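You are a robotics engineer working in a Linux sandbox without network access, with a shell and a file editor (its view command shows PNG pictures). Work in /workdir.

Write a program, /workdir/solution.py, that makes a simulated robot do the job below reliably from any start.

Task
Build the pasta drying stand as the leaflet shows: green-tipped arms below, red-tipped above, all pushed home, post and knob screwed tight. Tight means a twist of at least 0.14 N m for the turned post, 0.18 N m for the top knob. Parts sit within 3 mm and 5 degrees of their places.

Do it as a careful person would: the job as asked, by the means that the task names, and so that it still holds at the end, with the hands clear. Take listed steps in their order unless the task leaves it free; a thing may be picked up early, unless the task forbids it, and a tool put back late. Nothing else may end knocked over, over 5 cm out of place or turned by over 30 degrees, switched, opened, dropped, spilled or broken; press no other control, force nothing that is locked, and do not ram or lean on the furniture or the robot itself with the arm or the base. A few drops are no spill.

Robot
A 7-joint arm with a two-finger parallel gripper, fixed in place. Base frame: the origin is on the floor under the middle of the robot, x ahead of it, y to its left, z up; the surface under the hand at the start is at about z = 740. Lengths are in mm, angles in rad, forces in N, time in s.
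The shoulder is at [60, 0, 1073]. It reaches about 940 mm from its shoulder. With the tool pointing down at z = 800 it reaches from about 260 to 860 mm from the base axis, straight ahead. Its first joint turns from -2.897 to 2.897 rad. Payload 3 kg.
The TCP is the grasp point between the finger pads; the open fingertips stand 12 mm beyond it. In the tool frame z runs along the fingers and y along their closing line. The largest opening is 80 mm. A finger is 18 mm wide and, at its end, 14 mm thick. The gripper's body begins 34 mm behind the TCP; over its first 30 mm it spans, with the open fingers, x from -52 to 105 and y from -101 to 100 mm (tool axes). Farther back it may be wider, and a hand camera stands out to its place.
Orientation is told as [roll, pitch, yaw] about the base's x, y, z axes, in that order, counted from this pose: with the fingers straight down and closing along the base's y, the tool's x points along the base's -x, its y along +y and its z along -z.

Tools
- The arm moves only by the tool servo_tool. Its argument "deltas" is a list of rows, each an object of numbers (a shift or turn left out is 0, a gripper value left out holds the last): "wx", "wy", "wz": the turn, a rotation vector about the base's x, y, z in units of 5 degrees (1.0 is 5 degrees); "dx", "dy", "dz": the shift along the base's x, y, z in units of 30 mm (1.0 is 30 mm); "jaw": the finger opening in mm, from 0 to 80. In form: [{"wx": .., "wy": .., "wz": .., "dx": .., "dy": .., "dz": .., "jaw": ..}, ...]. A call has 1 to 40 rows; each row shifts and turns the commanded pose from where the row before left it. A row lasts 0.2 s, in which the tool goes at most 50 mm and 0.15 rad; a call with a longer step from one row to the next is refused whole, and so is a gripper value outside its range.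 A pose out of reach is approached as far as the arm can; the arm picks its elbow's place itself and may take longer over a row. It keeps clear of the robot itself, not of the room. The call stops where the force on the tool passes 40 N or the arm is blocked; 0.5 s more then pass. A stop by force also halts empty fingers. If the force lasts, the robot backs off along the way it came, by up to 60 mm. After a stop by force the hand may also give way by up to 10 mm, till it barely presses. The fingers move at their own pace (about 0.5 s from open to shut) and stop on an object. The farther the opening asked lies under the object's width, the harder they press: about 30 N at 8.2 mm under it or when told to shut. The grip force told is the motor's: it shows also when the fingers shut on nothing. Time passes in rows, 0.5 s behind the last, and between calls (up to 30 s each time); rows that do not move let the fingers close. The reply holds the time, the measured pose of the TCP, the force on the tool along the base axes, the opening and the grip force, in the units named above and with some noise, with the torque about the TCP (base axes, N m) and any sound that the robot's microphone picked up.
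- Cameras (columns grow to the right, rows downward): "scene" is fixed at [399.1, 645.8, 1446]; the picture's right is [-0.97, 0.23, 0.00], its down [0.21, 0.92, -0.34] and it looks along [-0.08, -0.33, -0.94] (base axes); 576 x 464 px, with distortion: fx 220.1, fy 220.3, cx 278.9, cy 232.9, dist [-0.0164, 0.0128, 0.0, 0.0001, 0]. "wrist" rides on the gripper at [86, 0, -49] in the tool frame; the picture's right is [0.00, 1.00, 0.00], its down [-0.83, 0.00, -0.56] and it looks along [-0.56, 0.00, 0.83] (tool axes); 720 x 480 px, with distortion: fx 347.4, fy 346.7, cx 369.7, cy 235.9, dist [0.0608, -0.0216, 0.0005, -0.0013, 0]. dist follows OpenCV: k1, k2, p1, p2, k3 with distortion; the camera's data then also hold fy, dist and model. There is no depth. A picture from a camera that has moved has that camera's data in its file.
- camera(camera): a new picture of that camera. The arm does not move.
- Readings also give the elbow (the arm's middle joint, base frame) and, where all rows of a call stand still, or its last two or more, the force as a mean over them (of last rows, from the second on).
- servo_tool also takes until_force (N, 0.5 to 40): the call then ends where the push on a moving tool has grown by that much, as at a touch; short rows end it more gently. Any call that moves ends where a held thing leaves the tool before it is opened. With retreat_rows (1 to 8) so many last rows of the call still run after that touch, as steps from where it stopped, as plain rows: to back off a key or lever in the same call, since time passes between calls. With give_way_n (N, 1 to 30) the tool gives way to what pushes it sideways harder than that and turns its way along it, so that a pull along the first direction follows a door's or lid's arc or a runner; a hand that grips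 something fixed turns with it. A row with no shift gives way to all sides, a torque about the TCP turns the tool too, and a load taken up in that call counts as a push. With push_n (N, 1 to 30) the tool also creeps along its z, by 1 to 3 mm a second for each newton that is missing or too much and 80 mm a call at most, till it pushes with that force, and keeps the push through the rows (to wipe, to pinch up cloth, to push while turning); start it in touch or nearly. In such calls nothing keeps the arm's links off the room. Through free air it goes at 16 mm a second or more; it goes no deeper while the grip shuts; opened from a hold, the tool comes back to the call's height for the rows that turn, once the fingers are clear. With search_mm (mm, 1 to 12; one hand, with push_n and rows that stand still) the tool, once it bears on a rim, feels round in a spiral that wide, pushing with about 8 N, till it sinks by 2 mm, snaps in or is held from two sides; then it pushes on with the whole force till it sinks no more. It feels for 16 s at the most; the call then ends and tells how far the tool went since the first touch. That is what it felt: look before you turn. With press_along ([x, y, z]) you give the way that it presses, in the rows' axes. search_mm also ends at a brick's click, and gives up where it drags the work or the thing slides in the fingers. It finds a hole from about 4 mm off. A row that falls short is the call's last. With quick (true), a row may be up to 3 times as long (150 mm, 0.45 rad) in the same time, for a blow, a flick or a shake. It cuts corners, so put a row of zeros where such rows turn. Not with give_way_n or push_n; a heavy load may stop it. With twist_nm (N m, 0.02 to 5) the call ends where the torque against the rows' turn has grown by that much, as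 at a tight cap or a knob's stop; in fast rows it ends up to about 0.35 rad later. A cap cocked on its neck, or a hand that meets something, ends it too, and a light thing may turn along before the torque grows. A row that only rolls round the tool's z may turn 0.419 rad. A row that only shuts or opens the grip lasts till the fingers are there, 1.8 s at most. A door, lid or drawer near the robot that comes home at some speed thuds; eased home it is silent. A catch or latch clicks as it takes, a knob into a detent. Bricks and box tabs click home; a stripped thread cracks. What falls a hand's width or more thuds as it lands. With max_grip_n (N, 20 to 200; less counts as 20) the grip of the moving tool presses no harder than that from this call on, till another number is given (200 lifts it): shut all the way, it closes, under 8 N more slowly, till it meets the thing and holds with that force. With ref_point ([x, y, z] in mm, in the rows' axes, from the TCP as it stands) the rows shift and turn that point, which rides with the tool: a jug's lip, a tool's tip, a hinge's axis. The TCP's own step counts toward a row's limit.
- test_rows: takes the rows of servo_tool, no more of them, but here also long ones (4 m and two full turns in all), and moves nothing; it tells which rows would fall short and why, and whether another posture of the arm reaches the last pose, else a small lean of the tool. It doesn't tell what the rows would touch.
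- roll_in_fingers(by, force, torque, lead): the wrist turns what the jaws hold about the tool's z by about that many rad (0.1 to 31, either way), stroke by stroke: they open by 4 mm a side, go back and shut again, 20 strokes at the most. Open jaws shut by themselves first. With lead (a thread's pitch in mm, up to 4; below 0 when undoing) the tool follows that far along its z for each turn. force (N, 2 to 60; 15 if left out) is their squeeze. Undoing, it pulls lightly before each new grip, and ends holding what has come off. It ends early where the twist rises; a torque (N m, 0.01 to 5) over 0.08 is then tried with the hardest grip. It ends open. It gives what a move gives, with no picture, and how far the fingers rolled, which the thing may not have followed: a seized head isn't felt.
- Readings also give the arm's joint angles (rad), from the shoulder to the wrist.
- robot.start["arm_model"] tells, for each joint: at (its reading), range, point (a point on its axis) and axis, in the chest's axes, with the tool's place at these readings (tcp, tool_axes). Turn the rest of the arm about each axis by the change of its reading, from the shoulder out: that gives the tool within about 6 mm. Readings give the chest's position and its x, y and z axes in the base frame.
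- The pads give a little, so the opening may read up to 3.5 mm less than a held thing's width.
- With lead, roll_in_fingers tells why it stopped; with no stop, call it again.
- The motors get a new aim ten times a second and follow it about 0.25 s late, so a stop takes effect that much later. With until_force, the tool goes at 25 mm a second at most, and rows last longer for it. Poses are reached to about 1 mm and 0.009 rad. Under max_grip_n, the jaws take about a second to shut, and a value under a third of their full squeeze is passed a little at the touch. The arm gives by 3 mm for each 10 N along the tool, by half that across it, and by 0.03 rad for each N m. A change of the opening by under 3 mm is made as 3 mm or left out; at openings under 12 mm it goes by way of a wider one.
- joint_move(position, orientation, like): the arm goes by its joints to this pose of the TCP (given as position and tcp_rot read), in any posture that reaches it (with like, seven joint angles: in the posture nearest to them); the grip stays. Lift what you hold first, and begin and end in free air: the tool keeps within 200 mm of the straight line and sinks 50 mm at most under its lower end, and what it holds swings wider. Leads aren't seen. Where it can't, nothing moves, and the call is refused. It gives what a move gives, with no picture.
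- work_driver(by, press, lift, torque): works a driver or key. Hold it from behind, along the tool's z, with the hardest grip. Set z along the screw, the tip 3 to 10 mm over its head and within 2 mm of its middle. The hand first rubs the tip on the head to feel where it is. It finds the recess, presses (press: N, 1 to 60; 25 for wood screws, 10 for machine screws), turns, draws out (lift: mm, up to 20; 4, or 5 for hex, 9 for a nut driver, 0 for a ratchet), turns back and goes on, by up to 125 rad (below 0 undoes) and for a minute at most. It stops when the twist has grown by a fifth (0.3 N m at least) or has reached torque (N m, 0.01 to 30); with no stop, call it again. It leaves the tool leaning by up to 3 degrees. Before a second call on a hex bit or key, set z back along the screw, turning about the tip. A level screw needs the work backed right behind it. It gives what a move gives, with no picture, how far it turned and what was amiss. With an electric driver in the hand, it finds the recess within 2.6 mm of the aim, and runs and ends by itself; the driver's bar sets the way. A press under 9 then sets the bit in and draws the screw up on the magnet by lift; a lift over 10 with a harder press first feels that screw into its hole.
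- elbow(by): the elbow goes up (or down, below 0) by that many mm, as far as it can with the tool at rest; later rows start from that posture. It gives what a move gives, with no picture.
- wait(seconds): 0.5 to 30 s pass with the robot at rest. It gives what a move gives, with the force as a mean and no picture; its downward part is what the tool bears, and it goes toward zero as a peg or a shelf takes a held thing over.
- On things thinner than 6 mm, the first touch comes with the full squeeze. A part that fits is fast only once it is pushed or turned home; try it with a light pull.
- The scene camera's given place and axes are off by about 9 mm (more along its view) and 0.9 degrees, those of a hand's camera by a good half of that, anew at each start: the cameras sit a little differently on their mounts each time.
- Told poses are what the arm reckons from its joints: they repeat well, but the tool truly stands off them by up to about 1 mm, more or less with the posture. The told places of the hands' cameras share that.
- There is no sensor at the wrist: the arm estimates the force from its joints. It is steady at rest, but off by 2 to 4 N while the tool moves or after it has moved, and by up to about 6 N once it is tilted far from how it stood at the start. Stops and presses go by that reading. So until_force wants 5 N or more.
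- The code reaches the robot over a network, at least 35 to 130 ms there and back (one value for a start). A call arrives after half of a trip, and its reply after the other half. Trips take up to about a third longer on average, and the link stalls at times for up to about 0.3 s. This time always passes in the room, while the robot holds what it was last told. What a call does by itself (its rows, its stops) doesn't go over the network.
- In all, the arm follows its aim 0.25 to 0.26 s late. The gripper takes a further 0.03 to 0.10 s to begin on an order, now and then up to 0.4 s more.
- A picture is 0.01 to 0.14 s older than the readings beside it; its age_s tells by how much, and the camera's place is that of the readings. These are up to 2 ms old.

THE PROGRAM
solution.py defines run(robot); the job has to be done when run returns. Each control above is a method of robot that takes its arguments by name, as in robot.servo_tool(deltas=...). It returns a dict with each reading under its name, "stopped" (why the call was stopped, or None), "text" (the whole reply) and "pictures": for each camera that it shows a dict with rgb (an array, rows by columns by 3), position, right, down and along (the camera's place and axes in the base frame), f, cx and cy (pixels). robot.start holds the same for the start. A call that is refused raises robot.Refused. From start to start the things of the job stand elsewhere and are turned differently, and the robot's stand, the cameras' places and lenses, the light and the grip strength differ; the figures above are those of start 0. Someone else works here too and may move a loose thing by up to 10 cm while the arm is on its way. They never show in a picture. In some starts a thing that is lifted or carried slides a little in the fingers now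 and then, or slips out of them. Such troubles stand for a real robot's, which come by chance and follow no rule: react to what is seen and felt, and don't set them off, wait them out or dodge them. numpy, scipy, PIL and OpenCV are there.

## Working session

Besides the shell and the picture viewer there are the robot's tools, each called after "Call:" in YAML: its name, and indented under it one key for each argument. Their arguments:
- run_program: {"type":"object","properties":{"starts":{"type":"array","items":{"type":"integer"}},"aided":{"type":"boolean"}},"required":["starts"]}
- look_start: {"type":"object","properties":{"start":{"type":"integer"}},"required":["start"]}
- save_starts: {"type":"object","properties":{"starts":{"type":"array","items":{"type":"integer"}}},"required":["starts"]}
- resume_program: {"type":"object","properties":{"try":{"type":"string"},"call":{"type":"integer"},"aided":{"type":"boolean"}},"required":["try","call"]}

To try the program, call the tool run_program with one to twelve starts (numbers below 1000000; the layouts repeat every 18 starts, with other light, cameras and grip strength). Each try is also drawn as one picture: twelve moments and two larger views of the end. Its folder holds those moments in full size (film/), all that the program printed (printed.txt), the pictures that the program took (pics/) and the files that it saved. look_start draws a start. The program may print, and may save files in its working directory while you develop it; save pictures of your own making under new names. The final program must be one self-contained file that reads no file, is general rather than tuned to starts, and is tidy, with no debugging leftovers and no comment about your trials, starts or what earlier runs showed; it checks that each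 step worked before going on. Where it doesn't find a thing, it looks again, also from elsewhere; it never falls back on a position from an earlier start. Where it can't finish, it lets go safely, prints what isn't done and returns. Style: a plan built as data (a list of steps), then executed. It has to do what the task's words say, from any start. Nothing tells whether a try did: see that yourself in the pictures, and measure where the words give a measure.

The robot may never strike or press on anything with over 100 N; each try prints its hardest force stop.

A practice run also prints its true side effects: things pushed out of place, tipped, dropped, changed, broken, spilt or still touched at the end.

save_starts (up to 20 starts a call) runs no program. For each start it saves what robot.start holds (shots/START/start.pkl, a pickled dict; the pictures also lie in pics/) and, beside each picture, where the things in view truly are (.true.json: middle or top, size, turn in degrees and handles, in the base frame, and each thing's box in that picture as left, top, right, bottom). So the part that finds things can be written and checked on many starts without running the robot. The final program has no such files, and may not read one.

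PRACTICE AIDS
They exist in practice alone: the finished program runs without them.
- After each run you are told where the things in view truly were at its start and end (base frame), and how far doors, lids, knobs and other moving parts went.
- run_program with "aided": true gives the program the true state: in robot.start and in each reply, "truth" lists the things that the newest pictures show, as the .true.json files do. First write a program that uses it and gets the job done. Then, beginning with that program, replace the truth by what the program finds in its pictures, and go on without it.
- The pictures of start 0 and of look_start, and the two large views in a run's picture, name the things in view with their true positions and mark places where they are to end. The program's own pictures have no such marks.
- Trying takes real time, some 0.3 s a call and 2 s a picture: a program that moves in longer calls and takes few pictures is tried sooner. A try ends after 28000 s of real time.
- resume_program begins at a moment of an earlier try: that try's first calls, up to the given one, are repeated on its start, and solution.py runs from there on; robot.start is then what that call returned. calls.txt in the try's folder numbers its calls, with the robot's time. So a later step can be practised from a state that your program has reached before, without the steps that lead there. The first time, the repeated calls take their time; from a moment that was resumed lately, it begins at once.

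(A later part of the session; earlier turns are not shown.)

```bash
cd /workdir; wc -l src/*; cat dev/build.sh; cat dev/hooks.py | head -80; cat dev/trace.py | head -80
```

```text
   96 src/a_base.py
  118 src/b_parts.py
  359 src/c_vision.py
  326 src/d_motion.py
  261 src/e_scene.py
  536 src/f_job.py
 1696 total
#!/bin/bash
# build.sh [extra dev files]: solution.py = src + extras
cd /workdir; cat src/*.py "$@" > solution.py; python3 -m py_compile solution.py


# ---- dev hooks
import pickle as _pk, time as _tm
np.set_printoptions(precision=2, suppress=True, linewidth=200)
_LOG = open('log.txt', 'w')
def log(*a): __import__('builtins').print(*a, file=_LOG, flush=True)
def truth_things(truth):
    out = []
    for t in truth:
        n = t['name']; c = np.array(t['centre'], float); y = t['yaw'] * DEG
        if 'foot' in n: out.append(Thing(FOOT, pose([c[0], c[1], TABLE_Z])))
        elif 'hub' in n: out.append(Thing(HUB, pose(c - Z * 28, Z * y)))
        elif 'knob' in n: out.append(Thing(KNOB, pose(c - Z * 17)))
        elif 'post' in n: out.append(Thing(POST, frame(c - heading(y) * 106.5, Z, heading(y)) if t['tilt'] > 45 else pose(c - Z * 106.5)))
        elif 'tipped' in n:
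            p = GREEN if 'green' in n else RED; u = heading(y + np.pi / 2); out.append(Thing(p, frame(c - u * p.length / 2, Z, u)))
        elif 'leaflet' in n:
            u = heading(y + np.pi / 2); out.append(Thing(LEAFLET, frame(np.array([c[0], c[1], TABLE_Z]) - u * 96, u, Z * np.cos(LEAFLET_LEAN) + u * np.sin(LEAFLET_LEAN))))
    return out


# ---- dev tracing
import traceback as _tb
_S = dict(truth={}, job=None, n=0, depth=0, views=[])
def _f(v, d=1): return np.round(np.asarray(v, float), d).tolist()
def _t(): return _S['job'].hand.reply['t'] if _S['job'] else 0
class _Robot:
    def __init__(s, r): s._r = r; s.start = r.start; s.Refused = r.Refused
    def __getattr__(s, name):
        fn = getattr(s._r, name)
        def call(**kw):
            _S['n'] += 1
            try: r = fn(**kw)
            except s.Refused as e: log('   REFUSED #%d' % _S['n'], name, e, _f(_S['job'].hand.joints, 2), _f(kw.get('like', 0), 2), _f(kw.get('position', 0), 0)); raise
            if name == 'camera':
                _S['truth'] = r.get('truth', []); _S['pic'] = r['pictures'][kw['camera']]
            else:
                odd = [l for l in r['text'].split('\n') if any(w in l for w in ('sound', 'heard', 'thud', 'click', 'crack'))]
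                if name == 'roll_in_fingers' or r['stopped'] or odd:
                    log('     #%d' % _S['n'], name, {k: v for k, v in kw.items() if k not in ('deltas', 'like', 'orientation', 'position')}, 'p', r['position'], 'F', r['wrist_force'], 'T', r['ft_torque'], 'gap', r['finger_gap'],
                        re.findall(r'rolled: \S+', r['text']), (r['stopped'] or '')[:40], odd)
            return r
        return call
def _near(thing):
    key = {FOOT: 'foot', POST: 'post', HUB: 'hub', KNOB: 'knob', GREEN: 'green', RED: 'red', LEAFLET: 'leaflet'}[thing.part]
    c = [t for t in _S['truth'] if key in t['name']]
    if not c: return None
    return min(c, key=lambda t: norm(np.array(t['centre']) - thing.middle))
def _err(thing):
    t = _near(thing)
    if t is None: return 'unseen'
    e = thing.middle - t['centre']
    if thing.part is FOOT: e[2] += 7
    s = 'err %s' % _f(e)
    if thing.part is HUB: s += ' yaw %.1f' % wrap(bearing(axis(thing.place, 0)) / DEG - t['yaw'], 90)
    elif abs(axis(thing.place)[2]) < .7: s += ' yaw %.1f' % wrap(bearing(axis(thing.place)) / DEG - t['yaw'] - (90 if thing.part in HOLES else 0), 180 if thing.part in HOLES else 360)
    return s + ' tilt %.1f/%s' % (np.degrees(np.arccos(np.clip(axis(thing.place)[2], -1, 1))), t['tilt'])
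def _wrap(cls, name, after):
    fn = getattr(cls, name)
    def w(self, *a, **k):
        try: r = fn(self, *a, **k)
        except Setback:
            if 'fit' in _S and name != 'survey': log('   x', name, '#%d' % _S['n'], _q())
            raise
        try: after(self, r, *a)
        except Exception: log(_tb.format_exc())
        return r
    setattr(cls, name, w)
def _after_look(self, v):
    _S['views'].append(dict(pic=_S['pic'], tool=v.tool, gap=self.hand.gap, n=_S['n'], truth=_S['truth'], mount=self.mount, balance=self.balance,
        held=self.hand.held and (self.hand.held.part.name, self.hand.held.place), stand=_S['job'].scene.stand, built=[(t.part.name, t.place) for t in _S['job'].scene.built]))
    if _S['truth']: _S.setdefault('all', {}).update({(t['name'], tuple(t['centre'])): t for t in _S['truth']})
def _after_fit(self, fit, *a): _S['fit'] = fit
def _q(): return {k[:2]: round(float(v), 2) for k, v in _S['fit'].support.items()}
def _after_survey(self, r):
    keep = _S['truth']; _S['truth'] = list(_S.pop('all', {}).values())
    log('   survey:', '; '.join(t.part.name[:4] + ' ' + _err(t).split(' tilt')[0][4:] for t in self.standing[:1] + self.loose), 'leaflet', _f(origin(self.leaflet[0].place), 0), _f(bearing(axis(self.leaflet[0].place, 0)) / DEG, 0), 'true', (_near(self.leaflet[0]) or {}).get('centre'))
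    _S['truth'] = keep
_wrap(Eyes, 'look', _after_look); _wrap(Eyes, 'fit', _after_fit); _wrap(Eyes, 'best_fit', _after_fit); _wrap(Scene, 'survey', _after_survey)
_wrap(Scene, 'sweep', lambda s, v: log('   sweep', [(round(bearing(s.hand.kinematics.outward(origin(w.tool))) / DEG), round(float(w.maps['table'].mean()), 2)) for w in v]))
_wrap(Scene, 'calibrate', lambda s, v, *a: log('   calib', _q(), _f(origin(s.eyes.mount)), _f(difference(np.eye(4), s.eyes.mount)[1] / DEG), 'bal', _f(s.eyes.balance, 2)))
_wrap(Scene, 'fit_stand', lambda s, f, v, *a: log('   stand', len(v), _q(), _f(origin(s.stand)[:2]), _err(s.standing[min(len(s.built) - 1, 2)])))
_wrap(Scene, 'locate', lambda s, m, t: log('   locate #%d' % _S['n'], t.part.name[:5], _q(), 'moved', _f(t.middle - apply(inv(m), t.middle)), _err(t)))
_wrap(Job, 'gauge', lambda s, r, a: log('   gauge #%d' % _S['n'], _q(), 'gap %.1f' % r[1], _err(r[0]), 'true gap', _true_gap(r[0]), 'z', (_near(r[0]) or {'centre': [0] * 3})['centre'][2], _twists()))
_wrap(Job, 'arm_gap', lambda s, r, a: log('   arm_gap', 'MISS' if r is None else round(r, 1)))
_wrap(Scene, 'confirm_top', lambda s, v, *a: log('   top', s.built[-1].part.name, _q(), 'over seat %.1f' % v, _err(s.standing[-1])))
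_wrap(Scene, 'inspect', lambda s, v, *a: log('   inspect', [round(float(w.hole_evidence(s.standing[2])), 1) for w in v] if len(s.built) > 2 else '', _twists()))
_wrap(Scene, 'foot_shift', lambda s, d, v, *a: log('   foot #%d' % _S['n'], _q(), 'shift', _f(d[:2]), _err(s.standing[0].moved(pose(d))), 'F', _f(s.hand.force)))
_wrap(Scene, 'seen_hold', lambda s, d, v, *a: log('   hold #%d' % _S['n'], _q(), 'none') if d is None else log('   hold #%d' % _S['n'], _q(), 'end', _f(origin(s.hand.held.place)), 'seen', _f(origin(d)), 'pitch %.1f' % (difference(s.hand.held.place, d)[1][1] / DEG), _err(Thing(s.hand.held.part, v.tool @ d)), 'gap', s.hand.gap, s.hand.reply['finger_force']))
_wrap(Scene, 'examine', lambda s, r, t: log('   examine #%d' % _S['n'], t.part.name[:5], _q(), _f(t.middle), _err(t)))
_wrap(Hand, 'release', lambda s, r, o: o - s.gap > 1.05 and log('   short open #%d' % _S['n'], o, s.gap))
_wrap(Job, 'wring', lambda s, r, *a: log('   twist #%d %.2f' % (_S['n'], r)))
_wrap(Job, 'hover', lambda s, r, *a: log('   hover #%d' % _S['n'], r[0].part.name[:5], _f(origin(inv(r[1].tool) @ r[0].place)), 'lean', _f(axis(r[1].tool), 2), 'open', r[1].opening, 'cost %.0f' % r[1].cost))
_wrap(Job, 'lay_down', lambda s, r: log('   laid #%d' % _S['n'], _f(s.scene.loose[-1].middle)))
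def _twists():
    y = {t['name'][-4:]: t['yaw'] for t in _S['truth']}
    return 'foot %s post-foot %.0f knob-post %.0f hub %s' % (y.get('foot'), wrap(y.get('post', 0) - y.get('foot', 0), 360), wrap(y.get('knob', 0) - y.get('post', 0), 360), y.get(' hub'))
def _true_gap(thing):
    t, h = _near(thing), [t for t in _S['truth'] if 'hub' in t['name']]
```

```bash
cd /workdir; cat src/a_base.py src/b_parts.py src/c_vision.py
```

```text
"""Builds the pasta drying stand: post, hub, knob, four green-tipped and four red-tipped arms.

Lengths are in mm, angles in rad.  A pose is a 4 x 4 matrix, in the base frame unless said
otherwise.  A part's frame has its origin at its lower (or plain) end and its z along its axis.
"""
import itertools
import re
import warnings
from contextlib import contextmanager, suppress
from dataclasses import dataclass

import cv2
import numpy as np
from numpy.linalg import inv, norm
from scipy.spatial import ConvexHull
from scipy.spatial.transform import Rotation


class Setback(Exception):
    """A step did not work out, and may be tried again."""


class NoRoom(Setback):
    """The arm cannot get to a place."""


# --------------------------------------------------------------------------------------- geometry

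X, Y, Z = np.eye(3)
DEG = np.pi / 180


def unit(v):
    return np.asarray(v, float) / norm(v, axis=-1, keepdims=True)


def heading(angle):
    return np.array([np.cos(angle), np.sin(angle), 0.0])


def bearing(v):
    return np.arctan2(v[1], v[0])


def wrap(angle, period=2 * np.pi):
    return (angle + period / 2) % period - period / 2


def pose(position=(0, 0, 0), turn=(0, 0, 0)):
    result = np.eye(4)
    result[:3, :3] = cv2.Rodrigues(np.array(turn, float))[0]
    result[:3, 3] = position
    return result


def frame(position, x, z):
    """The pose whose z axis is z and whose x axis is as near to x as that allows."""
    z = unit(z)
    y = unit(np.cross(z, x))
    result = pose(position)
    result[:3, :3] = np.column_stack([np.cross(y, z), y, z])
    return result


def origin(place):
    return place[:3, 3]


def axis(place, index=2):
    return place[:3, index]


def apply(place, points):
    return np.asarray(points, float) @ place[:3, :3].T + place[:3, 3]


def about(point, turn):
    """The motion that turns things about a point."""
    return pose(point) @ pose(turn=turn) @ pose(-np.asarray(point, float))


def difference(start, end):
    """The shift and the turn that lead from one pose to another."""
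    return origin(end) - origin(start), Rotation.from_matrix(end[:3, :3] @ start[:3, :3].T).as_rotvec()


def between(start, end, count):
    """So many poses in even steps from start (left out) to end."""
    shift, turn = difference(start, end)
    return [pose(shift * s) @ about(origin(start), turn * s) @ start for s in np.arange(1, count + 1) / count]


def grid(*values):
    return np.array(list(itertools.product(*values)), float)


# ------------------------------------------------------------------------------------------ parts

TABLE_Z = 740.0
TABLE_COLOUR = np.array([0.81, 1.0, 1.15])      # red, green and blue under white light
FOOT_TOP = 22.0                                 # over the table
POST_WOOD, POST_LENGTH = 145.0, 213.0
HUB_HEIGHT, HUB_FLAT, HOLE_BOTTOM = 56.0, 29.0, 8.0
HOLE_HEIGHTS = 14.0, 38.0
RACK_HEIGHT = 24.0                              # of an arm's axis over the table
TIP_LENGTH = 29.5


class Piece:
    """A convex body of one material; without one, its outline is not looked for."""

    def __init__(self, material, points, is_round=False):
        self.material, self.points, self.is_round = material, points, is_round
        self.planes = np.unique(ConvexHull(points).equations.round(5), axis=0)
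        self.low, self.high = points.min(axis=0), points.max(axis=0)

    def distance(self, points):
        """How far the points are from the box or cylinder round the piece."""
        offset, half = np.abs(points - (self.low + self.high) / 2), (self.high - self.low) / 2
        if self.is_round:
            offset, half = np.stack([norm(offset[..., :2], axis=-1), offset[..., 2]], axis=-1), half[1:]
        outside = offset - half
        return norm(np.maximum(outside, 0), axis=-1) + np.minimum(outside.max(axis=-1), 0)

    def entry(self, eye, points):
        """Where the rays from the eye enter the piece: 1 is at their points, inf is a miss."""
        height = self.planes[:, :3] @ eye + self.planes[:, 3]
        slope = (points - eye) @ self.planes[:, :3].T
        reach = -height / np.where(np.abs(slope) < 1e-9, 1e-9, slope)
        near = np.where(slope <= -1e-9, reach, 0).max(axis=1)
        far = np.where(slope > -1e-9, reach, np.inf).min(axis=1)
        return np.where(near < far, near, np.inf)


def turned(material, profile, sides=36, phase=0.0):
    """A body round the z axis, from (radius, height) pairs."""
    angles = phase + np.arange(sides) * 2 * np.pi / sides
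    return Piece(material, np.array([r * heading(a) + z * Z for r, z in profile for a in angles]), True)


@dataclass(eq=False)
class Part:
    name: str
    pieces: list
    width: float = 0.0      # where the fingers hold it

    @property
    def length(self):
        return max(piece.high[2] for piece in self.pieces)


@dataclass(eq=False)
class Thing:
    part: Part
    place: np.ndarray

    def moved(self, motion):
        return Thing(self.part, motion @ self.place)

    @property
    def middle(self):
        return apply(self.place, Z * self.part.length / 2)

    @property
    def lying(self):
        return abs(axis(self.place)[2]) < 0.7

    def offset(self, place):
        """How far the thing's ends are from where they would be in another place."""
        ends = np.outer((0, self.part.length), Z)
        return norm(apply(place, ends) - apply(self.place, ends), axis=1).max()

    def distance(self, points):
        local = apply(inv(self.place), points)
        return np.min([piece.distance(local) for piece in self.part.pieces], axis=0)


def tipped_arm(colour, length):
    wood = turned("wood", [(3.9, 0), (5.9, 3), (5.9, length - TIP_LENGTH)])
    tip = turned(colour, [(5.9, length - TIP_LENGTH), (5.9, length - 3), (3.9, length)])
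    return Part(f"{colour}-tipped arm", [wood, tip], 12)


CORNER = 1 / np.cos(np.pi / 8)
FOOT = Part("foot", [turned("bright", [(80, 18), (76, FOOT_TOP)], 96), turned(None, [(79, 0), (79, 17)], 24)])
POST = Part("post", [turned("wood", [(17.8, 0), (17.8, 8), (13.9, 13)]),
                     turned("wood", [(13.9, 13), (13.9, POST_WOOD - 13)]),
                     turned("wood", [(13.9, POST_WOOD - 13), (17.8, POST_WOOD - 6), (17.8, POST_WOOD)]),
                     turned("steel", [(4.9, POST_WOOD), (4.9, POST_LENGTH - 13)]),
                     turned("steel", [(3.8, POST_LENGTH - 13), (3.8, POST_LENGTH)])], 28)
HUB = Part("hub", [turned("dark", [(HUB_FLAT * CORNER, 0), (HUB_FLAT * CORNER, 48), (18 * CORNER, HUB_HEIGHT)],
                          8, np.pi / 8)], 58)
KNOB = Part("knob", [turned("wood", [(12, 0), (12, 5)]),
                     turned("wood", [(12, 5), (14.8, 8), (16, 11), (16, 22), (14.6, 26), (10, 32), (3, 34)])], 32)
GREEN, RED = tipped_arm("green", 170), tipped_arm("red", 130)
LEAFLET_LEAN = 28 * DEG
LEAFLET = Part("leaflet", [Piece("paper", grid((0, 1), (-210, 210), (0, 297)))])
RACK = Part("rack", [Piece("dark", grid(xs, (-79, 79), zs))
                     for xs, zs in (((-45, 45), (0, 8)), ((-40, -30), (8, 23)), ((30, 40), (8, 23)))])

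# The places of the parts in the stand, whose frame is the foot's with x along a low hole.
HUB_BASE = FOOT_TOP + POST_WOOD
SEAT = {FOOT: pose(), POST: pose(Z * FOOT_TOP), HUB: pose(Z * HUB_BASE), KNOB: pose(Z * (HUB_BASE + HUB_HEIGHT))}
HOLES = {part: [frame(heading(a) * HOLE_BOTTOM + Z * (HUB_BASE + height), Z, heading(a))
                for a in first + np.arange(4) * np.pi / 2]
         for part, height, first in zip((GREEN, RED), HOLE_HEIGHTS, (0, np.pi / 4))}


def fingers(gap):
    """The two fingers, in the tool's frame."""
    outline = [(x, y, z) for x in (-10, 10) for y, z in ((0, 13), (15, 13), (17, -8), (32, -36), (0, -36))]
    return Part("fingers", [Piece("finger", (outline + Y * gap / 2) * (1, side, 1)) for side in (-1, 1)])


# ----------------------------------------------------------------------------------------- vision

def ramp(values, zero, one):
    return np.clip((values - zero) / (one - zero), 0, 1)


def sample(image, pixels):
    """The image at a two-dimensional array of (column, row) places."""
    return cv2.remap(image, pixels.astype(np.float32), None, cv2.INTER_LINEAR, borderMode=cv2.BORDER_REPLICATE)


def materials(rgb):
    """For each material, how much each pixel looks like it."""
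    smooth = cv2.GaussianBlur(rgb, (0, 0), 0.8)
    red, green, blue = np.log(smooth + 8).transpose(2, 0, 1)
    tint, hue = np.hypot(red - green, green - blue), np.degrees(np.arctan2(green - blue, red - green))
    table = ramp(blue - red, 0.05, 0.16) * ramp(green - red, -0.05, 0.02)
    level = np.median(smooth[..., 1][table > 0.5]) if table.mean() > 0.02 else np.median(smooth[..., 1])
    light = smooth[..., 1] / level
    pale = 0.5 * ramp(light, 0.2, 0.5) + 0.5 * ramp(light, 1.0, 1.5)
    maps = {"table": table,
            "white": ramp(tint, 0.15, 0.07) * pale,
            "paper": ramp(tint, 0.26, 0.16) * ramp(blue - red, 0.16, 0.05) * pale,
            "wood": ramp(tint, 0.18, 0.3) * ramp(hue + 6 * ramp(light, 0.3, 0.9), 50, 56) * ramp(hue, 95, 80),
            "red": ramp(tint, 0.4, 0.65) * ramp(np.abs(hue), 27, 18),
            "green": ramp(tint, 0.25, 0.45) * ramp(np.abs(hue - 132), 35, 22)}
    brown = ramp(red - blue, 0.02, 0.14) * ramp(light, 1.1, 0.7)
    plain = (1 - maps["wood"]) * (1 - maps["red"] * ramp(light, 0.1, 0.2)) * (1 - maps["green"])
    maps["dark"] = np.maximum(brown, ramp(light, 0.2, 0.1)) * plain
    maps["steel"] = 1 - table
    maps["bright"] = 0.4 * maps["white"] + 0.8 * np.log(np.maximum(light, 0.8))
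    return {name: values.astype(np.float32) for name, values in maps.items()}


def camera_place(picture):
    return frame(picture["position"], picture["right"], picture["along"])


class View:
    """One picture of the hand's camera."""

    def __init__(self, picture, eyes, tool, hand_things):
        self.eyes, self.tool, self.hand_things = eyes, tool, hand_things
        self.told = camera_place(picture)
        self.focal = np.array([picture["f"], picture.get("fy", picture["f"])])
        self.centre = np.array([picture["cx"], picture["cy"]])
        self.distortion = picture.get("dist", np.zeros(5))
        self.rgb = picture["rgb"].astype(np.float32)
        self.maps = materials(self.rgb * eyes.balance)

    @property
    def camera(self):
        return self.told @ self.eyes.mount

    def pixels(self, local):
        """Where points, given in the camera's frame, show; far outside for those out of view."""
        flat = local[..., :2] / np.maximum(local[..., 2:], 1e-3)
        flat = flat / np.maximum(norm(flat, axis=-1, keepdims=True) / 1.6, 1)
        (x, y), square = np.moveaxis(flat, -1, 0), (flat ** 2).sum(axis=-1)
        k1, k2, p1, p2, k3 = self.distortion
        scale = 1 + square * (k1 + square * (k2 + square * k3)) + 2 * p1 * y + 2 * p2 * x
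        return np.stack([x * scale + p2 * square, y * scale + p1 * square], axis=-1) * self.focal + self.centre

    def project(self, points):
        return self.pixels(apply(inv(self.camera), points))

    def shows(self, pixels, border=0):
        return ((pixels >= border) & (pixels <= np.array(self.rgb.shape[1::-1]) - 1 - border)).all(axis=-1)

    def cover(self, things):
        """The pixels that the things hide."""
        mask = np.zeros(self.rgb.shape[:2], np.uint8)
        for thing in things:
            for piece in thing.part.pieces:
                hull = cv2.convexHull(self.project(apply(thing.place, piece.points)).astype(np.int32))
                cv2.fillConvexPoly(mask, hull, 1)
        return cv2.dilate(mask, np.ones((7, 7))).astype(np.float32)

    def outline(self, thing, piece, bodies):
        """Points on the piece's outline that nothing hides, and the outward normals in the picture."""
        camera = self.camera
        local = apply(inv(camera) @ thing.place, piece.points)
        local = local[local[:, 2] > 5]
        if len(local) < 4:
            return np.zeros((0, 3)), np.zeros((0, 2))
        flat = local[:, :2] / local[:, 2:]
        loop = cv2.convexHull(flat.astype(np.float32), returnPoints=False).ravel()
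        loop = np.r_[loop, loop[0]]
        arc = np.r_[0, np.cumsum(norm(np.diff(flat[loop], axis=0), axis=1))] * self.focal[0]
        steps = np.arange(1, arc[-1] - 1, max(3, arc[-1] / 300))
        rays = np.column_stack([flat, 1 / local[:, 2]])[loop]
        here, ahead = (np.column_stack([np.interp(s, arc, values) for values in rays.T]) for s in (steps, steps + 0.5))
        here, ahead = (np.column_stack([r[:, :2], np.ones(len(r))]) / r[:, 2:] for r in (here, ahead))
        keep = self.shows(self.pixels(here), 5)
        points, tangents = apply(camera, here[keep]), self.pixels(ahead[keep]) - self.pixels(here[keep])
        keep = np.ones(len(points), bool)
        for other, body in bodies:
            if body is not piece or other is not thing:
                back = inv(other.place)
                entry = body.entry(apply(back, origin(camera)), apply(back, points))
                keep &= entry > (1e6 if body.material in (piece.material, "finger") else 0.995)
        return points[keep], unit(tangents[keep])[:, ::-1] * (1, -1)

    def hole_evidence(self, hub):
        """Above 0 where the hub's low and high holes are as its pose says, below where they are swapped."""
        tone = np.log(cv2.GaussianBlur(self.rgb, (0, 0), 0.8).sum(axis=2) + 20)
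        spot = np.vstack([np.c_[np.zeros(12), ring(radius, 12)] for radius in (1.5, 3.5, 5.5, 7.5)])
        evidence = 0.0
        for face in range(8):
            side = hub.place @ pose(turn=Z * face * np.pi / 4) @ pose(X * HUB_FLAT)
            facing = axis(side, 0) @ unit(origin(self.camera) - apply(side, Z * 26))
            pixels = np.array([self.project(apply(side, spot + Z * height)) for height in HOLE_HEIGHTS])
            if facing > 0.15 and self.shows(pixels).all():
                low, high = sample(tone, pixels).std(axis=1) + 0.01
                evidence += facing * np.log(low / high) * (-1) ** face
        return evidence

    def pin_evidence(self, post):
        """How much the place of the post's pin shows the streaks of polished steel."""
        side = unit(np.cross(axis(post.place), post.middle - origin(self.camera)))
        spine = apply(post.place, np.outer(np.arange(POST_WOOD + 12, POST_LENGTH - 10, 4), Z))
        pixels = self.project(spine[:, None] + np.outer(np.arange(-4, 5), side))
        other = np.max([sample(self.maps[name], pixels) for name in ("table", "wood", "dark")], axis=0)
        contrast = sample(np.log(self.rgb.sum(axis=2) + 20), pixels).std(axis=1)
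        return np.median(contrast) * (1 - other).mean() * self.shows(pixels).all()

    def edges(self, points, normals, material, reach):
        """How far along each normal the material ends, in pixels, and how clear that edge is.

        With a reach (mm) the edge is sought that far by colour; without, close by and exactly."""
        local = apply(inv(self.camera), points)
        spans = np.clip(max(reach, 0.7) * self.focal[0] / local[:, 2], 2.5, 60)[:, None]
        ticks = np.arange(-np.ceil(spans.max()) - 4, np.ceil(spans.max()) + 4.1, 0.5)
        places = self.pixels(local)[:, None] + ticks[:, None] * normals[:, None]
        likeness = cv2.blur(sample(self.maps[material], places), (5, 1))
        drop = likeness[:, :-12] - likeness[:, 12:]
        colours = cv2.GaussianBlur(sample(self.rgb, places), (5, 1), 1.0)
        slope = norm(colours[:, 7:-5] - colours[:, 5:-7], axis=2)
        ticks, rows = ticks[6:-6], np.arange(len(points))
        if material == "steel":
            drop = np.maximum(drop, 0.3)
        cue = slope if reach == 0 else drop * (1 + ramp(slope, 0, 40))
        nearness = (np.abs(ticks) <= spans) * (1 - 0.4 * (ticks / spans) ** 2)
        best = np.argmax(cue * nearness, axis=1).clip(1, len(ticks) - 2)
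        before, peak, after = (cue[rows, best + k] for k in (-1, 0, 1))
        bend = np.maximum(2 * (2 * peak - before - after), 1e-6)
        offsets = ticks[best] + 0.5 * np.clip((after - before) / bend, -0.5, 0.5)
        clarity = ramp(drop[rows, best], 0.05, 0.3) * ramp(slope[rows, best], 2, 10)
        return offsets, clarity * self.shows(places[rows, best + 6], 3)


@dataclass
class Fit:
    motion: np.ndarray      # takes the things from where they were thought to be to where they are
    support: dict           # by material: the share of the outline that lies on an edge
    share: float = 0.0      # the same for the whole outline

    @property
    def quality(self):
        return np.mean(list(self.support.values())) if self.support else 0.0


class Eyes:
    """Finds and measures things with the hand's camera, whose mount it also calibrates."""

    def __init__(self, robot, hand):
        self.robot, self.hand = robot, hand
        self.seat = inv(hand.place) @ camera_place(robot.start["pictures"]["wrist"])    # as told, on the tool
        self.mount = np.eye(4)      # from the told place to the true one
        self.balance = np.ones(3, np.float32)
        self.calibrated = False

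    def look(self):
        hand = self.hand
        picture = self.robot.camera(camera="wrist")["pictures"]["wrist"]
        tool = camera_place(picture) @ inv(self.seat)
        things = [Thing(fingers(hand.gap), tool)] + ([hand.held.moved(tool)] if hand.held else [])
        return View(picture, self, tool, things)

    def set_balance(self, views):
        """Takes the camera's colour cast out of these and all later views, going by the table's colour."""
        table = np.vstack([view.rgb[view.maps["table"] > 0.5] for view in views])
        if len(table):
            balance = TABLE_COLOUR / np.median(table, axis=0)
            self.balance = (balance / balance.mean()).astype(np.float32)
            for view in views:
                view.maps = materials(view.rgb * self.balance)

    def fit(self, views, things, basis, spread, reach=10.0, hiders=(), mount_spread=(0,) * 6):
        """Moves the things as one body till their outlines lie on the edges in the views.

        The spreads are the expected shifts and turns of the things, along the axes of basis, and
        of the camera on its mount; reach is how far the edges may be from where they are expected."""
        spread = np.r_[spread, mount_spread] * np.tile(np.repeat([1, DEG], 3), 2)
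        state, mount = np.zeros(12), self.mount
        for share in (1, 1, 0.6, 0.35, 0.2, 0.1, 0, 0, 0):
            motion = basis @ pose(*(state * spread)[:6].reshape(2, 3)) @ inv(basis)
            rows, offsets, clarity, kinds = self.measure(views, [thing.moved(motion) for thing in things],
                                                         motion @ basis, reach * share, hiders)
            if len(offsets) < 12:
                self.mount = mount
                return Fit(np.eye(4), {})
            rows, change = rows * spread, np.zeros(12)
            weight = clarity * min(1, 150 * len(views) / len(offsets))
            for width in (8, 4, 2, 1) if share else (2, 1, 1):
                misses = (offsets - rows @ change) / (width * (0.6 + reach * share / 5))
                weighted = rows.T * (weight / (1 + misses ** 2) ** 2)
                change = np.linalg.solve(weighted @ rows + np.eye(12), weighted @ offsets - state)
            state += change
            self.mount = mount @ pose(*(state * spread)[6:].reshape(2, 3))
        on_edge = clarity * ramp(np.abs(offsets - rows @ change), 2.0, 1.0)
        support = {kind: on_edge[kinds == kind].mean() for kind in set(kinds.tolist()) if (kinds == kind).sum() > 7}
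        return Fit(basis @ pose(*(state * spread)[:6].reshape(2, 3)) @ inv(basis), support, on_edge.mean())

    def best_fit(self, views, things, starts, basis, spread, reach, hiders=()):
        """The best of the fits that begin with each of the starts, which are motions of the things."""
        fits = [self.fit(views, [thing.moved(start) for thing in things], basis, spread, reach, hiders)
                for start in starts]
        return max((Fit(fit.motion @ start, fit.support, fit.share) for fit, start in zip(fits, starts)),
                   key=lambda fit: fit.share)

    def slide(self, views, guesses, reach, hiders=(), lean=0):
        """Slides each guess over the table to its edges.  Gives the one that fits best, and how well.

        With a lean (degrees) it may also rise and tilt, as where it rests on something else."""
        results = []
        for guess in guesses:
            spin = 0 if guess.part in (FOOT, KNOB) and not guess.lying else 10
            fit = self.fit(views, [guess], pose(guess.middle), (reach, reach, lean, lean, lean, spin), reach, hiders)
            results.append((guess.moved(fit.motion), fit.quality))
        thing, quality = max(results, key=lambda result: result[1])
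        if thing.part is POST and len(views) > 1:       # its wood looks alike from both ends
            ways = [thing, Thing(POST, thing.place @ pose(Z * POST_WOOD, X * np.pi))]
            thing = max(ways, key=lambda way: sum(view.pin_evidence(way) for view in views))
        return thing, quality

    @staticmethod
    def measure(views, things, basis, reach, hiders):
        """For each outline point: how it moves with the things and the mount, and where its edge is."""
        found = [(np.zeros((0, 12)), [], [], [])]
        parts = [thing.part for thing in things]
        for view in views:
            around = things + list(hiders) + [thing for thing in view.hand_things if thing.part not in parts]
            bodies = [(thing, piece) for thing in around for piece in thing.part.pieces]
            for thing, piece in bodies[:sum(len(part.pieces) for part in parts)]:
                points, normals = view.outline(thing, piece, bodies) if piece.material else ([], [])
                if len(points):
                    local = apply(inv(view.camera), points)
                    moves = [(view.pixels(local + step / 100) - view.pixels(local)) * 100 for step in np.eye(3)]
                    pull = np.column_stack([(move * normals).sum(axis=1) for move in moves])
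                    turned_pull = pull @ view.camera[:3, :3].T @ basis[:3, :3]
                    rows = np.hstack([turned_pull, np.cross(apply(inv(basis), points), turned_pull),
                                      -pull, -np.cross(local, pull)])
                    offsets, clarity = view.edges(points, normals, piece.material, reach)
                    scale = np.minimum(local[:, 2] / 130, 1)        # close by, a pixel is finer than the model
                    found.append((rows * scale[:, None], offsets * scale, clarity, [piece.material] * len(points)))
        return [np.concatenate(column) for column in zip(*found)]


def ring(radius, count=16):
    return np.array([heading(a)[:2] * radius for a in np.arange(count) * 2 * np.pi / count])


def strip(first, last, *sides):
    return grid(np.linspace(first, last, 2 + int(abs(last - first) / 12)), sides)


class Chart:
    """The views joined into a map of the materials in a level plane."""

    CELL = 2.5

    def __init__(self, views, height, centre, radius, hiders=()):
        self.corner = centre[:2] - radius
        ticks = np.arange(0, 2 * radius, self.CELL)
        points = np.stack(np.broadcast_arrays(self.corner[0] + ticks, self.corner[1] + ticks[:, None], height), axis=-1)
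        self.maps, total = dict.fromkeys(views[0].maps, 0), 1e-9
        for view in views:
            pixels = view.project(points)
            steepness = np.abs(unit(points - origin(view.camera))[..., 2])
            hidden = sample(view.cover([*view.hand_things, *hiders]), pixels)
            weight = view.shows(pixels) * (1 - hidden) * steepness ** 12
            self.maps = {name: values + weight * sample(view.maps[name], pixels) for name, values in self.maps.items()}
            total = total + weight
        self.maps = {name: (values / total).astype(np.float32) for name, values in self.maps.items()}

    def table(self):
        """The outline of the table top."""
        mask = cv2.morphologyEx((self.maps["table"] > 0.5).astype(np.uint8), cv2.MORPH_CLOSE, np.ones((5, 5)))
        mask = cv2.morphologyEx(mask, cv2.MORPH_OPEN, np.ones((9, 9)))
        patches = cv2.findContours(mask, cv2.RETR_EXTERNAL, cv2.CHAIN_APPROX_SIMPLE)[0]
        if not patches:
            raise Setback("the table is not in view")
        hull = cv2.convexHull(max(patches, key=cv2.contourArea))
        return (hull * self.CELL + self.corner).astype(np.float32)

    def matches(self, pattern, turns, table, count, apart):
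        """The best places and turns for a pattern, a list of (material, present or not, points)."""
        inside = np.zeros(self.maps["table"].shape, np.uint8)
        cv2.fillConvexPoly(inside, ((table - self.corner) / self.CELL).astype(np.int32), 1)
        seeds = np.argwhere((self.maps[pattern[0][0]] > 0.4) & (inside > 0))[:, ::-1]
        seeds = seeds[::1 + len(seeds) // 6000]
        if not len(seeds):
            return []
        scores = np.ones((len(turns), len(seeds)))
        for index, turn in enumerate(turns):
            for material, present, points in pattern:
                cells = seeds[:, None] + points @ pose(turn=Z * turn)[:2, :2].T / self.CELL
                share = sample(self.maps[material], cells).mean(axis=1)
                scores[index] *= share if present else 1 - share
        best, turn, found = scores.max(axis=0), np.asarray(turns)[scores.argmax(axis=0)], []
        places = seeds * self.CELL + self.corner
        while len(found) < count and best.max() > 0.2:
            index = best.argmax()
            found.append((places[index], turn[index], best[index]))
            best = np.where(norm(places - places[index], axis=1) < apart, 0, best)
        return found


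def arm_pattern(part):
    shaft = (-25, 25 - part.length)
    return [(part.pieces[1].material, True, strip(-8, 8, 0)), ("wood", True, strip(*shaft, 0)),
            ("wood", False, strip(*shaft, -13, 13))]


def on_side(part, height, way=X):
    return frame(Z * height - way * part.length / 2, Z, way)


# For each part: its pattern from above, the turns to try, and the poses it may have in the pattern.
ALL_ROUND = np.arange(0, 360, 4) * DEG
LOOKS = {
    LEAFLET: ([("paper", True, strip(0, 10, *range(-195, 196, 30))),
               ("table", True, strip(-35, -22, *range(-195, 196, 30))),
               ("paper", False, strip(-5, 10, -245, -230)), ("paper", False, strip(-5, 10, 230, 245))],
              ALL_ROUND, [pose(-X * 10, Y * LEAFLET_LEAN)]),
    FOOT: ([("white", True, np.vstack([ring(30), ring(66)])), ("white", False, ring(94))], [0], [pose()]),
    POST: ([("wood", True, strip(-60, 60, -9, 0, 9)), ("wood", False, strip(-60, 60, -28, 28)),
            ("wood", False, grid((-92, 92), (-10, 10)))],
           ALL_ROUND, [frame(Z * 18 - X * POST_WOOD / 2, Z, X)]),
    HUB: ([("dark", True, np.vstack([ring(12), ring(22)])), ("dark", False, ring(50)), ("wood", False, ring(22))],
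          [0], [pose(turn=Z * turn * DEG) for turn in (0, 15, 30)]),
    KNOB: ([("wood", True, np.vstack([ring(4), ring(10)])), ("wood", False, ring(26))], [0], [pose()]),
    **{part: (arm_pattern(part), ALL_ROUND,
              [frame((TIP_LENGTH / 2 - part.length, 0, height), Z, X) for height in (RACK_HEIGHT, 6)])
       for part in (GREEN, RED)}}


def resting_poses(thing):
    """The ways in which a thing may have come to rest where it is."""
    part, spot = thing.part, pose([*thing.middle[:2], TABLE_Z])
    if part in (HUB, KNOB):
        lies = LOOKS[part][2] + [on_side(part, part.width / 2, heading(a)) for a in np.arange(0, 360, 20) * DEG]
    else:
        way = heading(bearing(axis(thing.place)))
        lies = [on_side(part, height, way) for height in ((18,) if part is POST else (RACK_HEIGHT, 6))]
    return [Thing(part, spot @ lie) for lie in lies]
```

```bash
cd /workdir; cat src/e_scene.py; ls -la runs/051_start335/ runs/051_start335/pics; tail -40 dev/trace.py | cut -c1-250
```

```text
# --------------------------------------------------------------------------- what is on the table

STOCK = {POST: 1, GREEN: 4, RED: 4, HUB: 1, KNOB: 1}
GOOD_FIT, CLEAR_FIT = 0.4, 0.75     # shares of an outline that lie on edges
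NEAREST_LOOK = 320.0                # from the shoulder


class Scene:
    """Knows where the things are, and looks for them with the hand's camera."""

    def __init__(self, hand, eyes):
        self.hand, self.eyes = hand, eyes
        self.table = None
        self.stand = np.eye(4)
        self.built = [Thing(FOOT, SEAT[FOOT])]      # placed in the stand's frame
        self.loose, self.leaflet, self.racks = [], [], {}
        self.sweeps = 0

    @property
    def standing(self):
        return [thing.moved(self.stand) for thing in self.built]

    def fitted(self, part):
        return [thing for thing in self.built if thing.part is part]

    def obstacles(self, *left_out):
        things = self.standing + self.loose + self.leaflet + list(self.racks.values())
        return [thing for thing in things if thing not in left_out and thing.part not in left_out]

    def outlying(self, spots, farthest):
        """By how much spots on the table are too near or far for the arm, or too near the edge or the leaflet."""
        reach = norm(self.hand.kinematics.outward(spots), axis=1)
        inside = np.array([cv2.pointPolygonTest(self.table, tuple(spot[:2]), True) for spot in spots])
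        return [530 - reach, reach - farthest, 100 - inside, 170 - self.leaflet[0].distance(spots)]

    def open_places(self, thing):
        """The thing's pose in the nearest open spot, turned every way."""
        shifts = grid(np.arange(-600, 601, 20), np.arange(-600, 601, 20), [0])
        spots = thing.middle + shifts
        lack = self.outlying(spots, 680) + [290 - norm((spots - origin(self.stand))[:, :2], axis=1)]
        lack += [3 * (thing.part.length / 2 + 30 - other.distance(spots)) for other in self.obstacles(thing)]
        shift = shifts[np.argmin(norm(shifts, axis=1) + 10 * np.maximum(lack, 0).sum(axis=0))]
        return [pose(shift) @ about(thing.middle, Z * turn * DEG) @ thing.place for turn in range(0, 360, 15)]

    def visit(self, options, *left_out):
        """Takes the hand to the first pose of the option that suits the arm best.  Gives that option's index."""
        hand = self.hand
        index, joints = hand.choose(options, self.obstacles(*left_out))
        hand.travel(joints, self.obstacles())
        return index

    def look_at(self, point, yaw, height, side=0.0):
        """A picture of a point from so high over it; yaw 0 looks away from the robot."""
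        outward, options = self.hand.kinematics.outward, []
        for change in (0, -20, 20, -40, 40):
            back = heading(bearing(-outward(point)) + (yaw + change) * DEG)
            place = point + Z * height + back * (0.6 * height - 56) + np.cross(Z, back) * side
            place += unit(outward(place)) * max(NEAREST_LOOK - norm(outward(place)), 0)
            options.append((abs(change) / 10, [frame(place, back, -Z)]))
        self.visit(options)
        return self.eyes.look()

    def sweep(self):
        """Pictures from high up, as far to either side as the table goes; from other places each time."""
        kinematics = self.hand.kinematics
        first = bearing(kinematics.outward(origin(self.stand if self.leaflet else self.hand.place)))
        turn, reach = ((0, 500), (-0.2, 450), (0.15, 540))[self.sweeps % 3]
        self.sweeps += 1

        def look(step):
            out = heading(first + turn + step * 0.55)
            place = kinematics.shoulder * (1, 1, 0) + out * reach + Z * (TABLE_Z + 440)
            self.visit([(0, [frame(place, -out, -Z - out * 0.25)])])
            return self.eyes.look()

        views = [look(0)]
        for steps, side in (((1, 2, 3), -1), ((-1, -2, -3), 0)):
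            view = views[0]
            for step in steps:
                if np.array_split(view.maps["table"], 3, axis=1)[side].mean() < 0.25:
                    break
                view = look(step)
                views.append(view)
        return views

    def chart(self, views, hiders=()):
        return Chart(views, TABLE_Z + 20, self.hand.kinematics.shoulder, 1100, hiders)

    def find(self, views, chart, part, count=1, known=()):
        """The likeliest things of a kind in the views, apart from the known ones."""
        pattern, turns, lies = LOOKS[part]
        results = []
        for place, turn, score in chart.matches(pattern, turns, self.table, count + 3, max(part.width, 20)):
            guesses = [Thing(part, pose([*place, TABLE_Z], Z * turn) @ lie) for lie in lies]
            thing, quality = self.eyes.slide(views, guesses, 25 if part in (LEAFLET, FOOT) else 10, known)
            results.append((score * quality, thing))
        found = []
        for merit, thing in sorted(results, key=lambda result: -result[0]):
            if merit > 0.15 and all(other.distance(thing.middle) > 3 for other in [*known, *found]):
                found.append(thing)
        return found[:count]

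    def missing(self, part):
        """How many parts of a kind are neither in the stand nor known to lie on the table."""
        return STOCK[part] - sum(thing.part is part for thing in self.built + self.loose)

    def survey(self):
        """Finds the stand and, if the hand is empty and does not block the view, the loose parts."""
        views = self.sweep()
        if not self.leaflet:
            self.eyes.set_balance(views)
            chart = self.chart(views)
            self.table = chart.table()
            self.leaflet = self.find(views, chart, LEAFLET)
        feet = self.find(views, self.chart(views, self.leaflet), FOOT)
        if not self.eyes.calibrated and not (feet and self.leaflet):
            raise Setback("the foot or the leaflet is not to be seen")
        if feet:        # arms in the stand may hide it from above
            self.stand = pose(origin(feet[0].place) - origin(self.stand)) @ self.stand
        if self.eyes.calibrated:
            self.inspect(reach=20)
        else:
            views = self.calibrate(views)
            self.leaflet = [self.eyes.slide(views, self.leaflet, 20)[0]]
        if not self.hand.held:
            self.find_loose(views)

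    def find_loose(self, views):
        chart, before, self.loose = self.chart(views, self.leaflet + self.standing), self.loose, []
        for part in filter(self.missing, STOCK):
            found = self.find(views, chart, part, self.missing(part), self.obstacles(RACK))
            self.loose += found
            if len(found) == 4 and part not in self.racks:
                middle = np.mean([thing.middle for thing in found], axis=0) * (1, 1, 0) + Z * TABLE_Z
                self.racks[part] = Thing(RACK, frame(middle, axis(found[0].place), Z))
        if self.sweeps > 1:
            for thing in self.loose:
                if all(thing.offset(old.place) > 8 for old in before):
                    self.examine(thing)

    def examine(self, thing):
        """Looks from three sides at a thing that has been moved or dropped, to tell how it lies."""
        views = [self.look_at(thing.middle, yaw, 300 if thing.part.length > 100 else 220) for yaw in (-70, 0, 70)]
        hiders = self.obstacles(thing, RACK, LEAFLET)
        flat, flat_quality = self.eyes.slide(views, resting_poses(thing), 15, hiders)
        leaning, leaning_quality = self.eyes.slide(views, resting_poses(flat)[:2] + [flat], 15, hiders, lean=8)
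        thing.place = (leaning if leaning_quality > flat_quality + 0.08 else flat).place

    def calibrate(self, far_views):
        """Works out the camera's place on its mount from the foot seen from all round."""
        eyes, centre = self.eyes, apply(self.stand, Z * FOOT_TOP)
        near_views = [self.look_at(centre, *where) for where in
                      ((-100, 130), (-90, 270, 110), (0, 270, -110), (10, 130), (130, 270), (140, 130))]
        views = far_views + near_views
        for reach in (25, 6):
            fit = eyes.fit(views, self.standing, self.stand, (20, 20, 0, 0, 0, 0), reach,
                           mount_spread=(6, 6, 6, 0.8, 0.8, 0.8))
            self.stand = fit.motion @ self.stand
        if fit.quality < 0.7:
            eyes.mount = np.eye(4)
            raise Setback("the camera could not be calibrated on the foot")
        eyes.calibrated = True
        return views

    def stand_motion(self, views, things, reach, spin=0):
        """How the stand has slid and turned, going by these parts of it."""
        hiders = self.standing[len(things):]
        turns = (0, -15, 15) if spin and reach > 10 else (0,)
        fit = self.eyes.best_fit(views, things, [about(origin(self.stand), Z * turn * DEG) for turn in turns],
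                                 self.stand, (reach, reach, 0, 0, 0, spin), reach, hiders)
        if fit.support.get("bright", 0) < 0.85:     # the rim's three edges are easily mixed up
            toward = heading(bearing(origin(views[0].camera) - origin(self.stand)))
            fit = self.eyes.best_fit(views, things, [pose(toward * nudge) @ fit.motion for nudge in (0, -5, 5)],
                                     self.stand, (3, 3, 0, 0, 0, spin), 1.5, hiders)
        if fit.support.get("bright", 0) < GOOD_FIT:
            raise Setback("the foot is not where it was")
        return fit.motion

    def fit_stand(self, views, reach):
        """Corrects the stand's place, and its turn by the hub or, more exactly, by the arms."""
        core = len(SEAT)
        self.stand = self.stand_motion(views, self.standing[:core], reach, 8 if self.fitted(HUB) else 0) @ self.stand
        if self.standing[core:]:
            fit = self.eyes.fit(views, self.standing[core:], self.stand, (0, 0, 3, 0, 0, 4), 12, self.standing[:core])
            if fit.quality > GOOD_FIT:
                self.stand = self.stand @ pose(turn=Z * bearing(axis(fit.motion, 0)))

    def foot_shift(self, view, limit=6):
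        """How far the foot is from where it is thought to be."""
        shift = origin(self.stand_motion([view], self.standing[:1], 10))
        if norm(shift) > limit:
            raise Setback("the foot is not where it was")
        return shift

    def inspect(self, reach=15):
        """Measures the stand from three sides, looking past what is held."""
        side = 110 if self.hand.held else 0
        views = [self.look_at(apply(self.stand, Z * FOOT_TOP), yaw, 310, side) for yaw in (-80, 0, 80)]
        self.fit_stand(views, reach)
        if self.fitted(HUB) and not self.fitted(GREEN):
            if sum(view.hole_evidence(self.fitted(HUB)[0].moved(self.stand)) for view in views) < 0:
                self.stand = self.stand @ pose(turn=Z * np.pi / 4)
        return views

    def confirm_top(self):
        """Makes sure that the last part put on the stand is there.  Gives how far it is over its seat."""
        views = self.inspect()
        *others, top = self.standing
        fit = self.eyes.fit(views, [top], top.place, (1, 1, 4, 1, 1, 0), 6, others)
        if fit.quality < GOOD_FIT:
            self.built.pop()
            raise Setback(f"the {top.part.name} is not on the stand")
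        return origin(inv(self.stand @ SEAT[top.part]) @ fit.motion @ top.place)[2]

    def seen_hold(self, view, least=0.6):
        """Where the camera sees the held part, in the tool's frame; None if it cannot be made out."""
        held = self.hand.held.moved(view.tool)

        def fit(slides, reach):
            starts = [view.tool @ pose((x, 0, z), Y * pitch * DEG) @ inv(view.tool) for x, z, pitch in slides]
            slid, swung = (self.eyes.best_fit([view], [held], starts, view.tool, (6, 0.7, 3, 0, pitch, 0.5), reach)
                           for pitch in (0, 4))
            has_swung = norm(difference(np.eye(4), swung.motion)[1]) > 2 * DEG and swung.share > slid.share - 0.02
            return swung if has_swung else slid

        best = fit([(0, 0, 0)], 10)
        if best.share < CLEAR_FIT:
            far = fit(grid((0, -12, 12, -24), (0, -6, 6, 14), (0, -12, 12)), 6)
            if far.share > best.share + 0.12:
                best = far
            elif held.part in (HUB, KNOB):      # against a dark ground their fits drift
                best.motion = np.eye(4)
        return inv(view.tool) @ best.motion @ held.place if best.share > least else None

    def check_hold(self, view):
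        """Follows a slide or swing of the held part, where it is more than the picture's own error.

        Gives how far the part has slid between the pads."""
        held, seen = self.hand.held, self.seen_hold(view)
        before = held.place
        if seen is not None:
            shift, turn = difference(held.place, seen)
            doubt = 2 if held.part is not HUB else 4
            if abs(turn[1]) > doubt * DEG:
                held.place = pose(shift * (1, 0, 1)) @ about(origin(held.place), Y * turn[1]) @ held.place
            else:
                held.place = pose(shift * (1, 0, 1) * (np.abs(shift) > doubt)) @ held.place
        return norm(origin(held.place @ inv(before)))

    def locate(self, thing):
        """Measures a loose thing from close by.  Gives the motion from where it was thought to be."""
        view = self.eyes.look()
        upright_hub = thing.part is HUB and not thing.lying
        guesses = [thing.moved(about(thing.middle, Z * turn * DEG)) for turn in ((0, -15, 15) if upright_hub else (0,))]
        seen, quality = self.eyes.slide([view], guesses, 10, self.obstacles(thing, RACK, LEAFLET))
        if quality < GOOD_FIT:
            raise Setback(f"the {thing.part.name} is not where it was")
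        motion, thing.place = seen.place @ inv(thing.place), seen.place
        return motion


runs/051_start335/:
total 1128
drwxr-xr-x   4 agent agent    4096 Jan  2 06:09 .
drwxr-xr-x 124 agent agent    4096 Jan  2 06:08 ..
-rw-r--r--   1 agent agent     404 Jan  1  1970 calls.txt
drwxr-xr-x   2 agent agent    4096 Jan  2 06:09 film
-rw-r--r--   1 agent agent 1020876 Jan  1  1970 film.png
-rw-r--r--   1 agent agent     165 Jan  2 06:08 log.txt
-rw-r--r--   1 agent agent     877 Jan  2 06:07 model.pkl
drwxr-xr-x   2 agent agent    4096 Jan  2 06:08 pics
-rw-r--r--   1 agent agent       0 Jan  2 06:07 printed.txt
-rw-r--r--   1 agent agent   94382 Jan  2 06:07 solution.py
-rw-r--r--   1 agent agent    1133 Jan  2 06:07 states.pkl

runs/051_start335/pics:
total 6304
drwxr-xr-x 2 agent agent   4096 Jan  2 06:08 .
drwxr-xr-x 4 agent agent   4096 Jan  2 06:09 ..
-rw-r--r-- 1 agent agent    269 Jan  1  1970 000_scene.json
-rw-r--r-- 1 agent agent 464826 Jan  1  1970 000_scene.png
-rw-r--r-- 1 agent agent    272 Jan  1  1970 000_wrist.json
-rw-r--r-- 1 agent agent 548443 Jan  1  1970 000_wrist.png
-rw-r--r-- 1 agent agent    276 Jan  1  1970 003_wrist.json
-rw-r--r-- 1 agent agent 545653 Jan  1  1970 003_wrist.png
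-rw-r--r-- 1 agent agent    275 Jan  1  1970 006_wrist.json
-rw-r--r-- 1 agent agent 548930 Jan  1  1970 006_wrist.png
-rw-r--r-- 1 agent agent    273 Jan  1  1970 008_wrist.json
-rw-r--r-- 1 agent agent 539370 Jan  1  1970 008_wrist.png
-rw-r--r-- 1 agent agent    271 Jan  1  1970 010_wrist.json
-rw-r--r-- 1 agent agent 531833 Jan  1  1970 010_wrist.png
-rw-r--r-- 1 agent agent    275 Jan  1  1970 014_wrist.json
-rw-r--r-- 1 agent agent 518448 Jan  1  1970 014_wrist.png
-rw-r--r-- 1 agent agent    274 Jan  1  1970 016_wrist.json
-rw-r--r-- 1 agent agent 540605 Jan  1  1970 016_wrist.png
-rw-r--r-- 1 agent agent    273 Jan  1  1970 019_wrist.json
-rw-r--r-- 1 agent agent 544165 Jan  1  1970 019_wrist.png
-rw-r--r-- 1 agent agent    274 Jan  1  1970 021_wrist.json
-rw-r--r-- 1 agent agent 525230 Jan  1  1970 021_wrist.png
-rw-r--r-- 1 agent agent    280 Jan  1  1970 024_wrist.json
-rw-r--r-- 1 agent agent 548504 Jan  1  1970 024_wrist.png
-rw-r--r-- 1 agent agent    277 Jan  1  1970 026_wrist.json
-rw-r--r-- 1 agent agent 523996 Jan  1  1970 026_wrist.png
_wrap(Job, 'lay_down', lambda s, r: log('   laid #%d' % _S['n'], _f(s.scene.loose[-1].middle)))
def _twists():
    y = {t['name'][-4:]: t['yaw'] for t in _S['truth']}
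    return 'foot %s post-foot %.0f knob-post %.0f hub %s' % (y.get('foot'), wrap(y.get('post', 0) - y.get('foot', 0), 360), wrap(y.get('knob', 0) - y.get('post', 0), 360), y.get(' hub'))
def _true_gap(thing):
    t, h = _near(thing), [t for t in _S['truth'] if 'hub' in t['name']]
    return round(norm((np.array(t['centre']) - h[0]['centre'])[:2]) - thing.part.length / 2 - 8, 1) if t and h else None
import glob as _glob
_PARTS = {p.name: p for p in (FOOT, POST, HUB, KNOB, GREEN, RED, LEAFLET, RACK)}
def _state(job):
    s = job.scene; L = lambda ts: [(t.part.name, t.place) for t in ts]
    return dict(mount=job.eyes.mount, seat=job.eyes.seat, balance=job.eyes.balance, aim=job.hand.aim, stand=s.stand, table=s.table, sweeps=s.sweeps, built=L(s.built), loose=L(s.loose), leaflet=L(s.leaflet), racks=[(k.name, t.place) for k, t in s.rack
def _restore(job, d):
    s = job.scene; L = lambda ts: [Thing(_PARTS[n], p) for n, p in ts]
    job.eyes.mount, job.eyes.seat, job.eyes.balance, job.hand.aim, s.stand, s.table, s.sweeps = (d[k] for k in ('mount', 'seat', 'balance', 'aim', 'stand', 'table', 'sweeps'))
    job.eyes.calibrated = True; s.built, s.loose, s.leaflet, s.racks = L(d['built']), L(d['loose']), L(d['leaflet']), {_PARTS[n]: Thing(RACK, p) for n, p in d['racks']}
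_carry = carry_out
def carry_out(job, step, troubles):
    _S['job'] = job; t0 = _tm.process_time(); log('==', step.name, '#%d' % _S['n'], 't', _t())
    _S.setdefault('states', {})[step.name] = (_S['n'], _state(job)); _pk.dump(_S['states'], open('states.pkl', 'wb'))
    if globals().get('RESUME') and not _S.get('resumed'):
        _restore(job, _pk.load(open(_glob.glob('/workdir/runs/%s/states.pkl' % RESUME[0])[0], 'rb'))[RESUME[1]][1]); _S['resumed'] = True
    if globals().get('STOP_AT') == step.name: return False
    return _carry(job, step, troubles)
def print(*a):
    log('!!', '#%d' % _S['n'], *a); __import__('builtins').print(*a)
_run = run
def run(robot):
    if globals().get('RESUME'):
        model = _pk.load(open(_glob.glob('/workdir/runs/%s/model.pkl' % RESUME[0])[0], 'rb'))
        robot.start = dict(robot.wait(seconds=0.5), arm_model=model, pictures=robot.camera(camera='wrist')['pictures'])
        _S['n'] = _pk.load(open(_glob.glob('/workdir/runs/%s/states.pkl' % RESUME[0])[0], 'rb'))[RESUME[1]][0] + 2
        del PLAN[:[s.name for s in PLAN].index(RESUME[1])]
    _pk.dump(robot.start['arm_model'], open('model.pkl', 'wb'))
    try: _run(_Robot(robot))
    except Exception: log(_tb.format_exc()); raise
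    finally:
        log('end', _t(), 'cpu %.0f' % _tm.process_time())
        for v in _S['views']: v['pic'] = dict(v['pic'], rgb=cv2.imencode('.png', v['pic']['rgb'])[1])
        _pk.dump(_S['views'], open('views.pkl', 'wb'))
```

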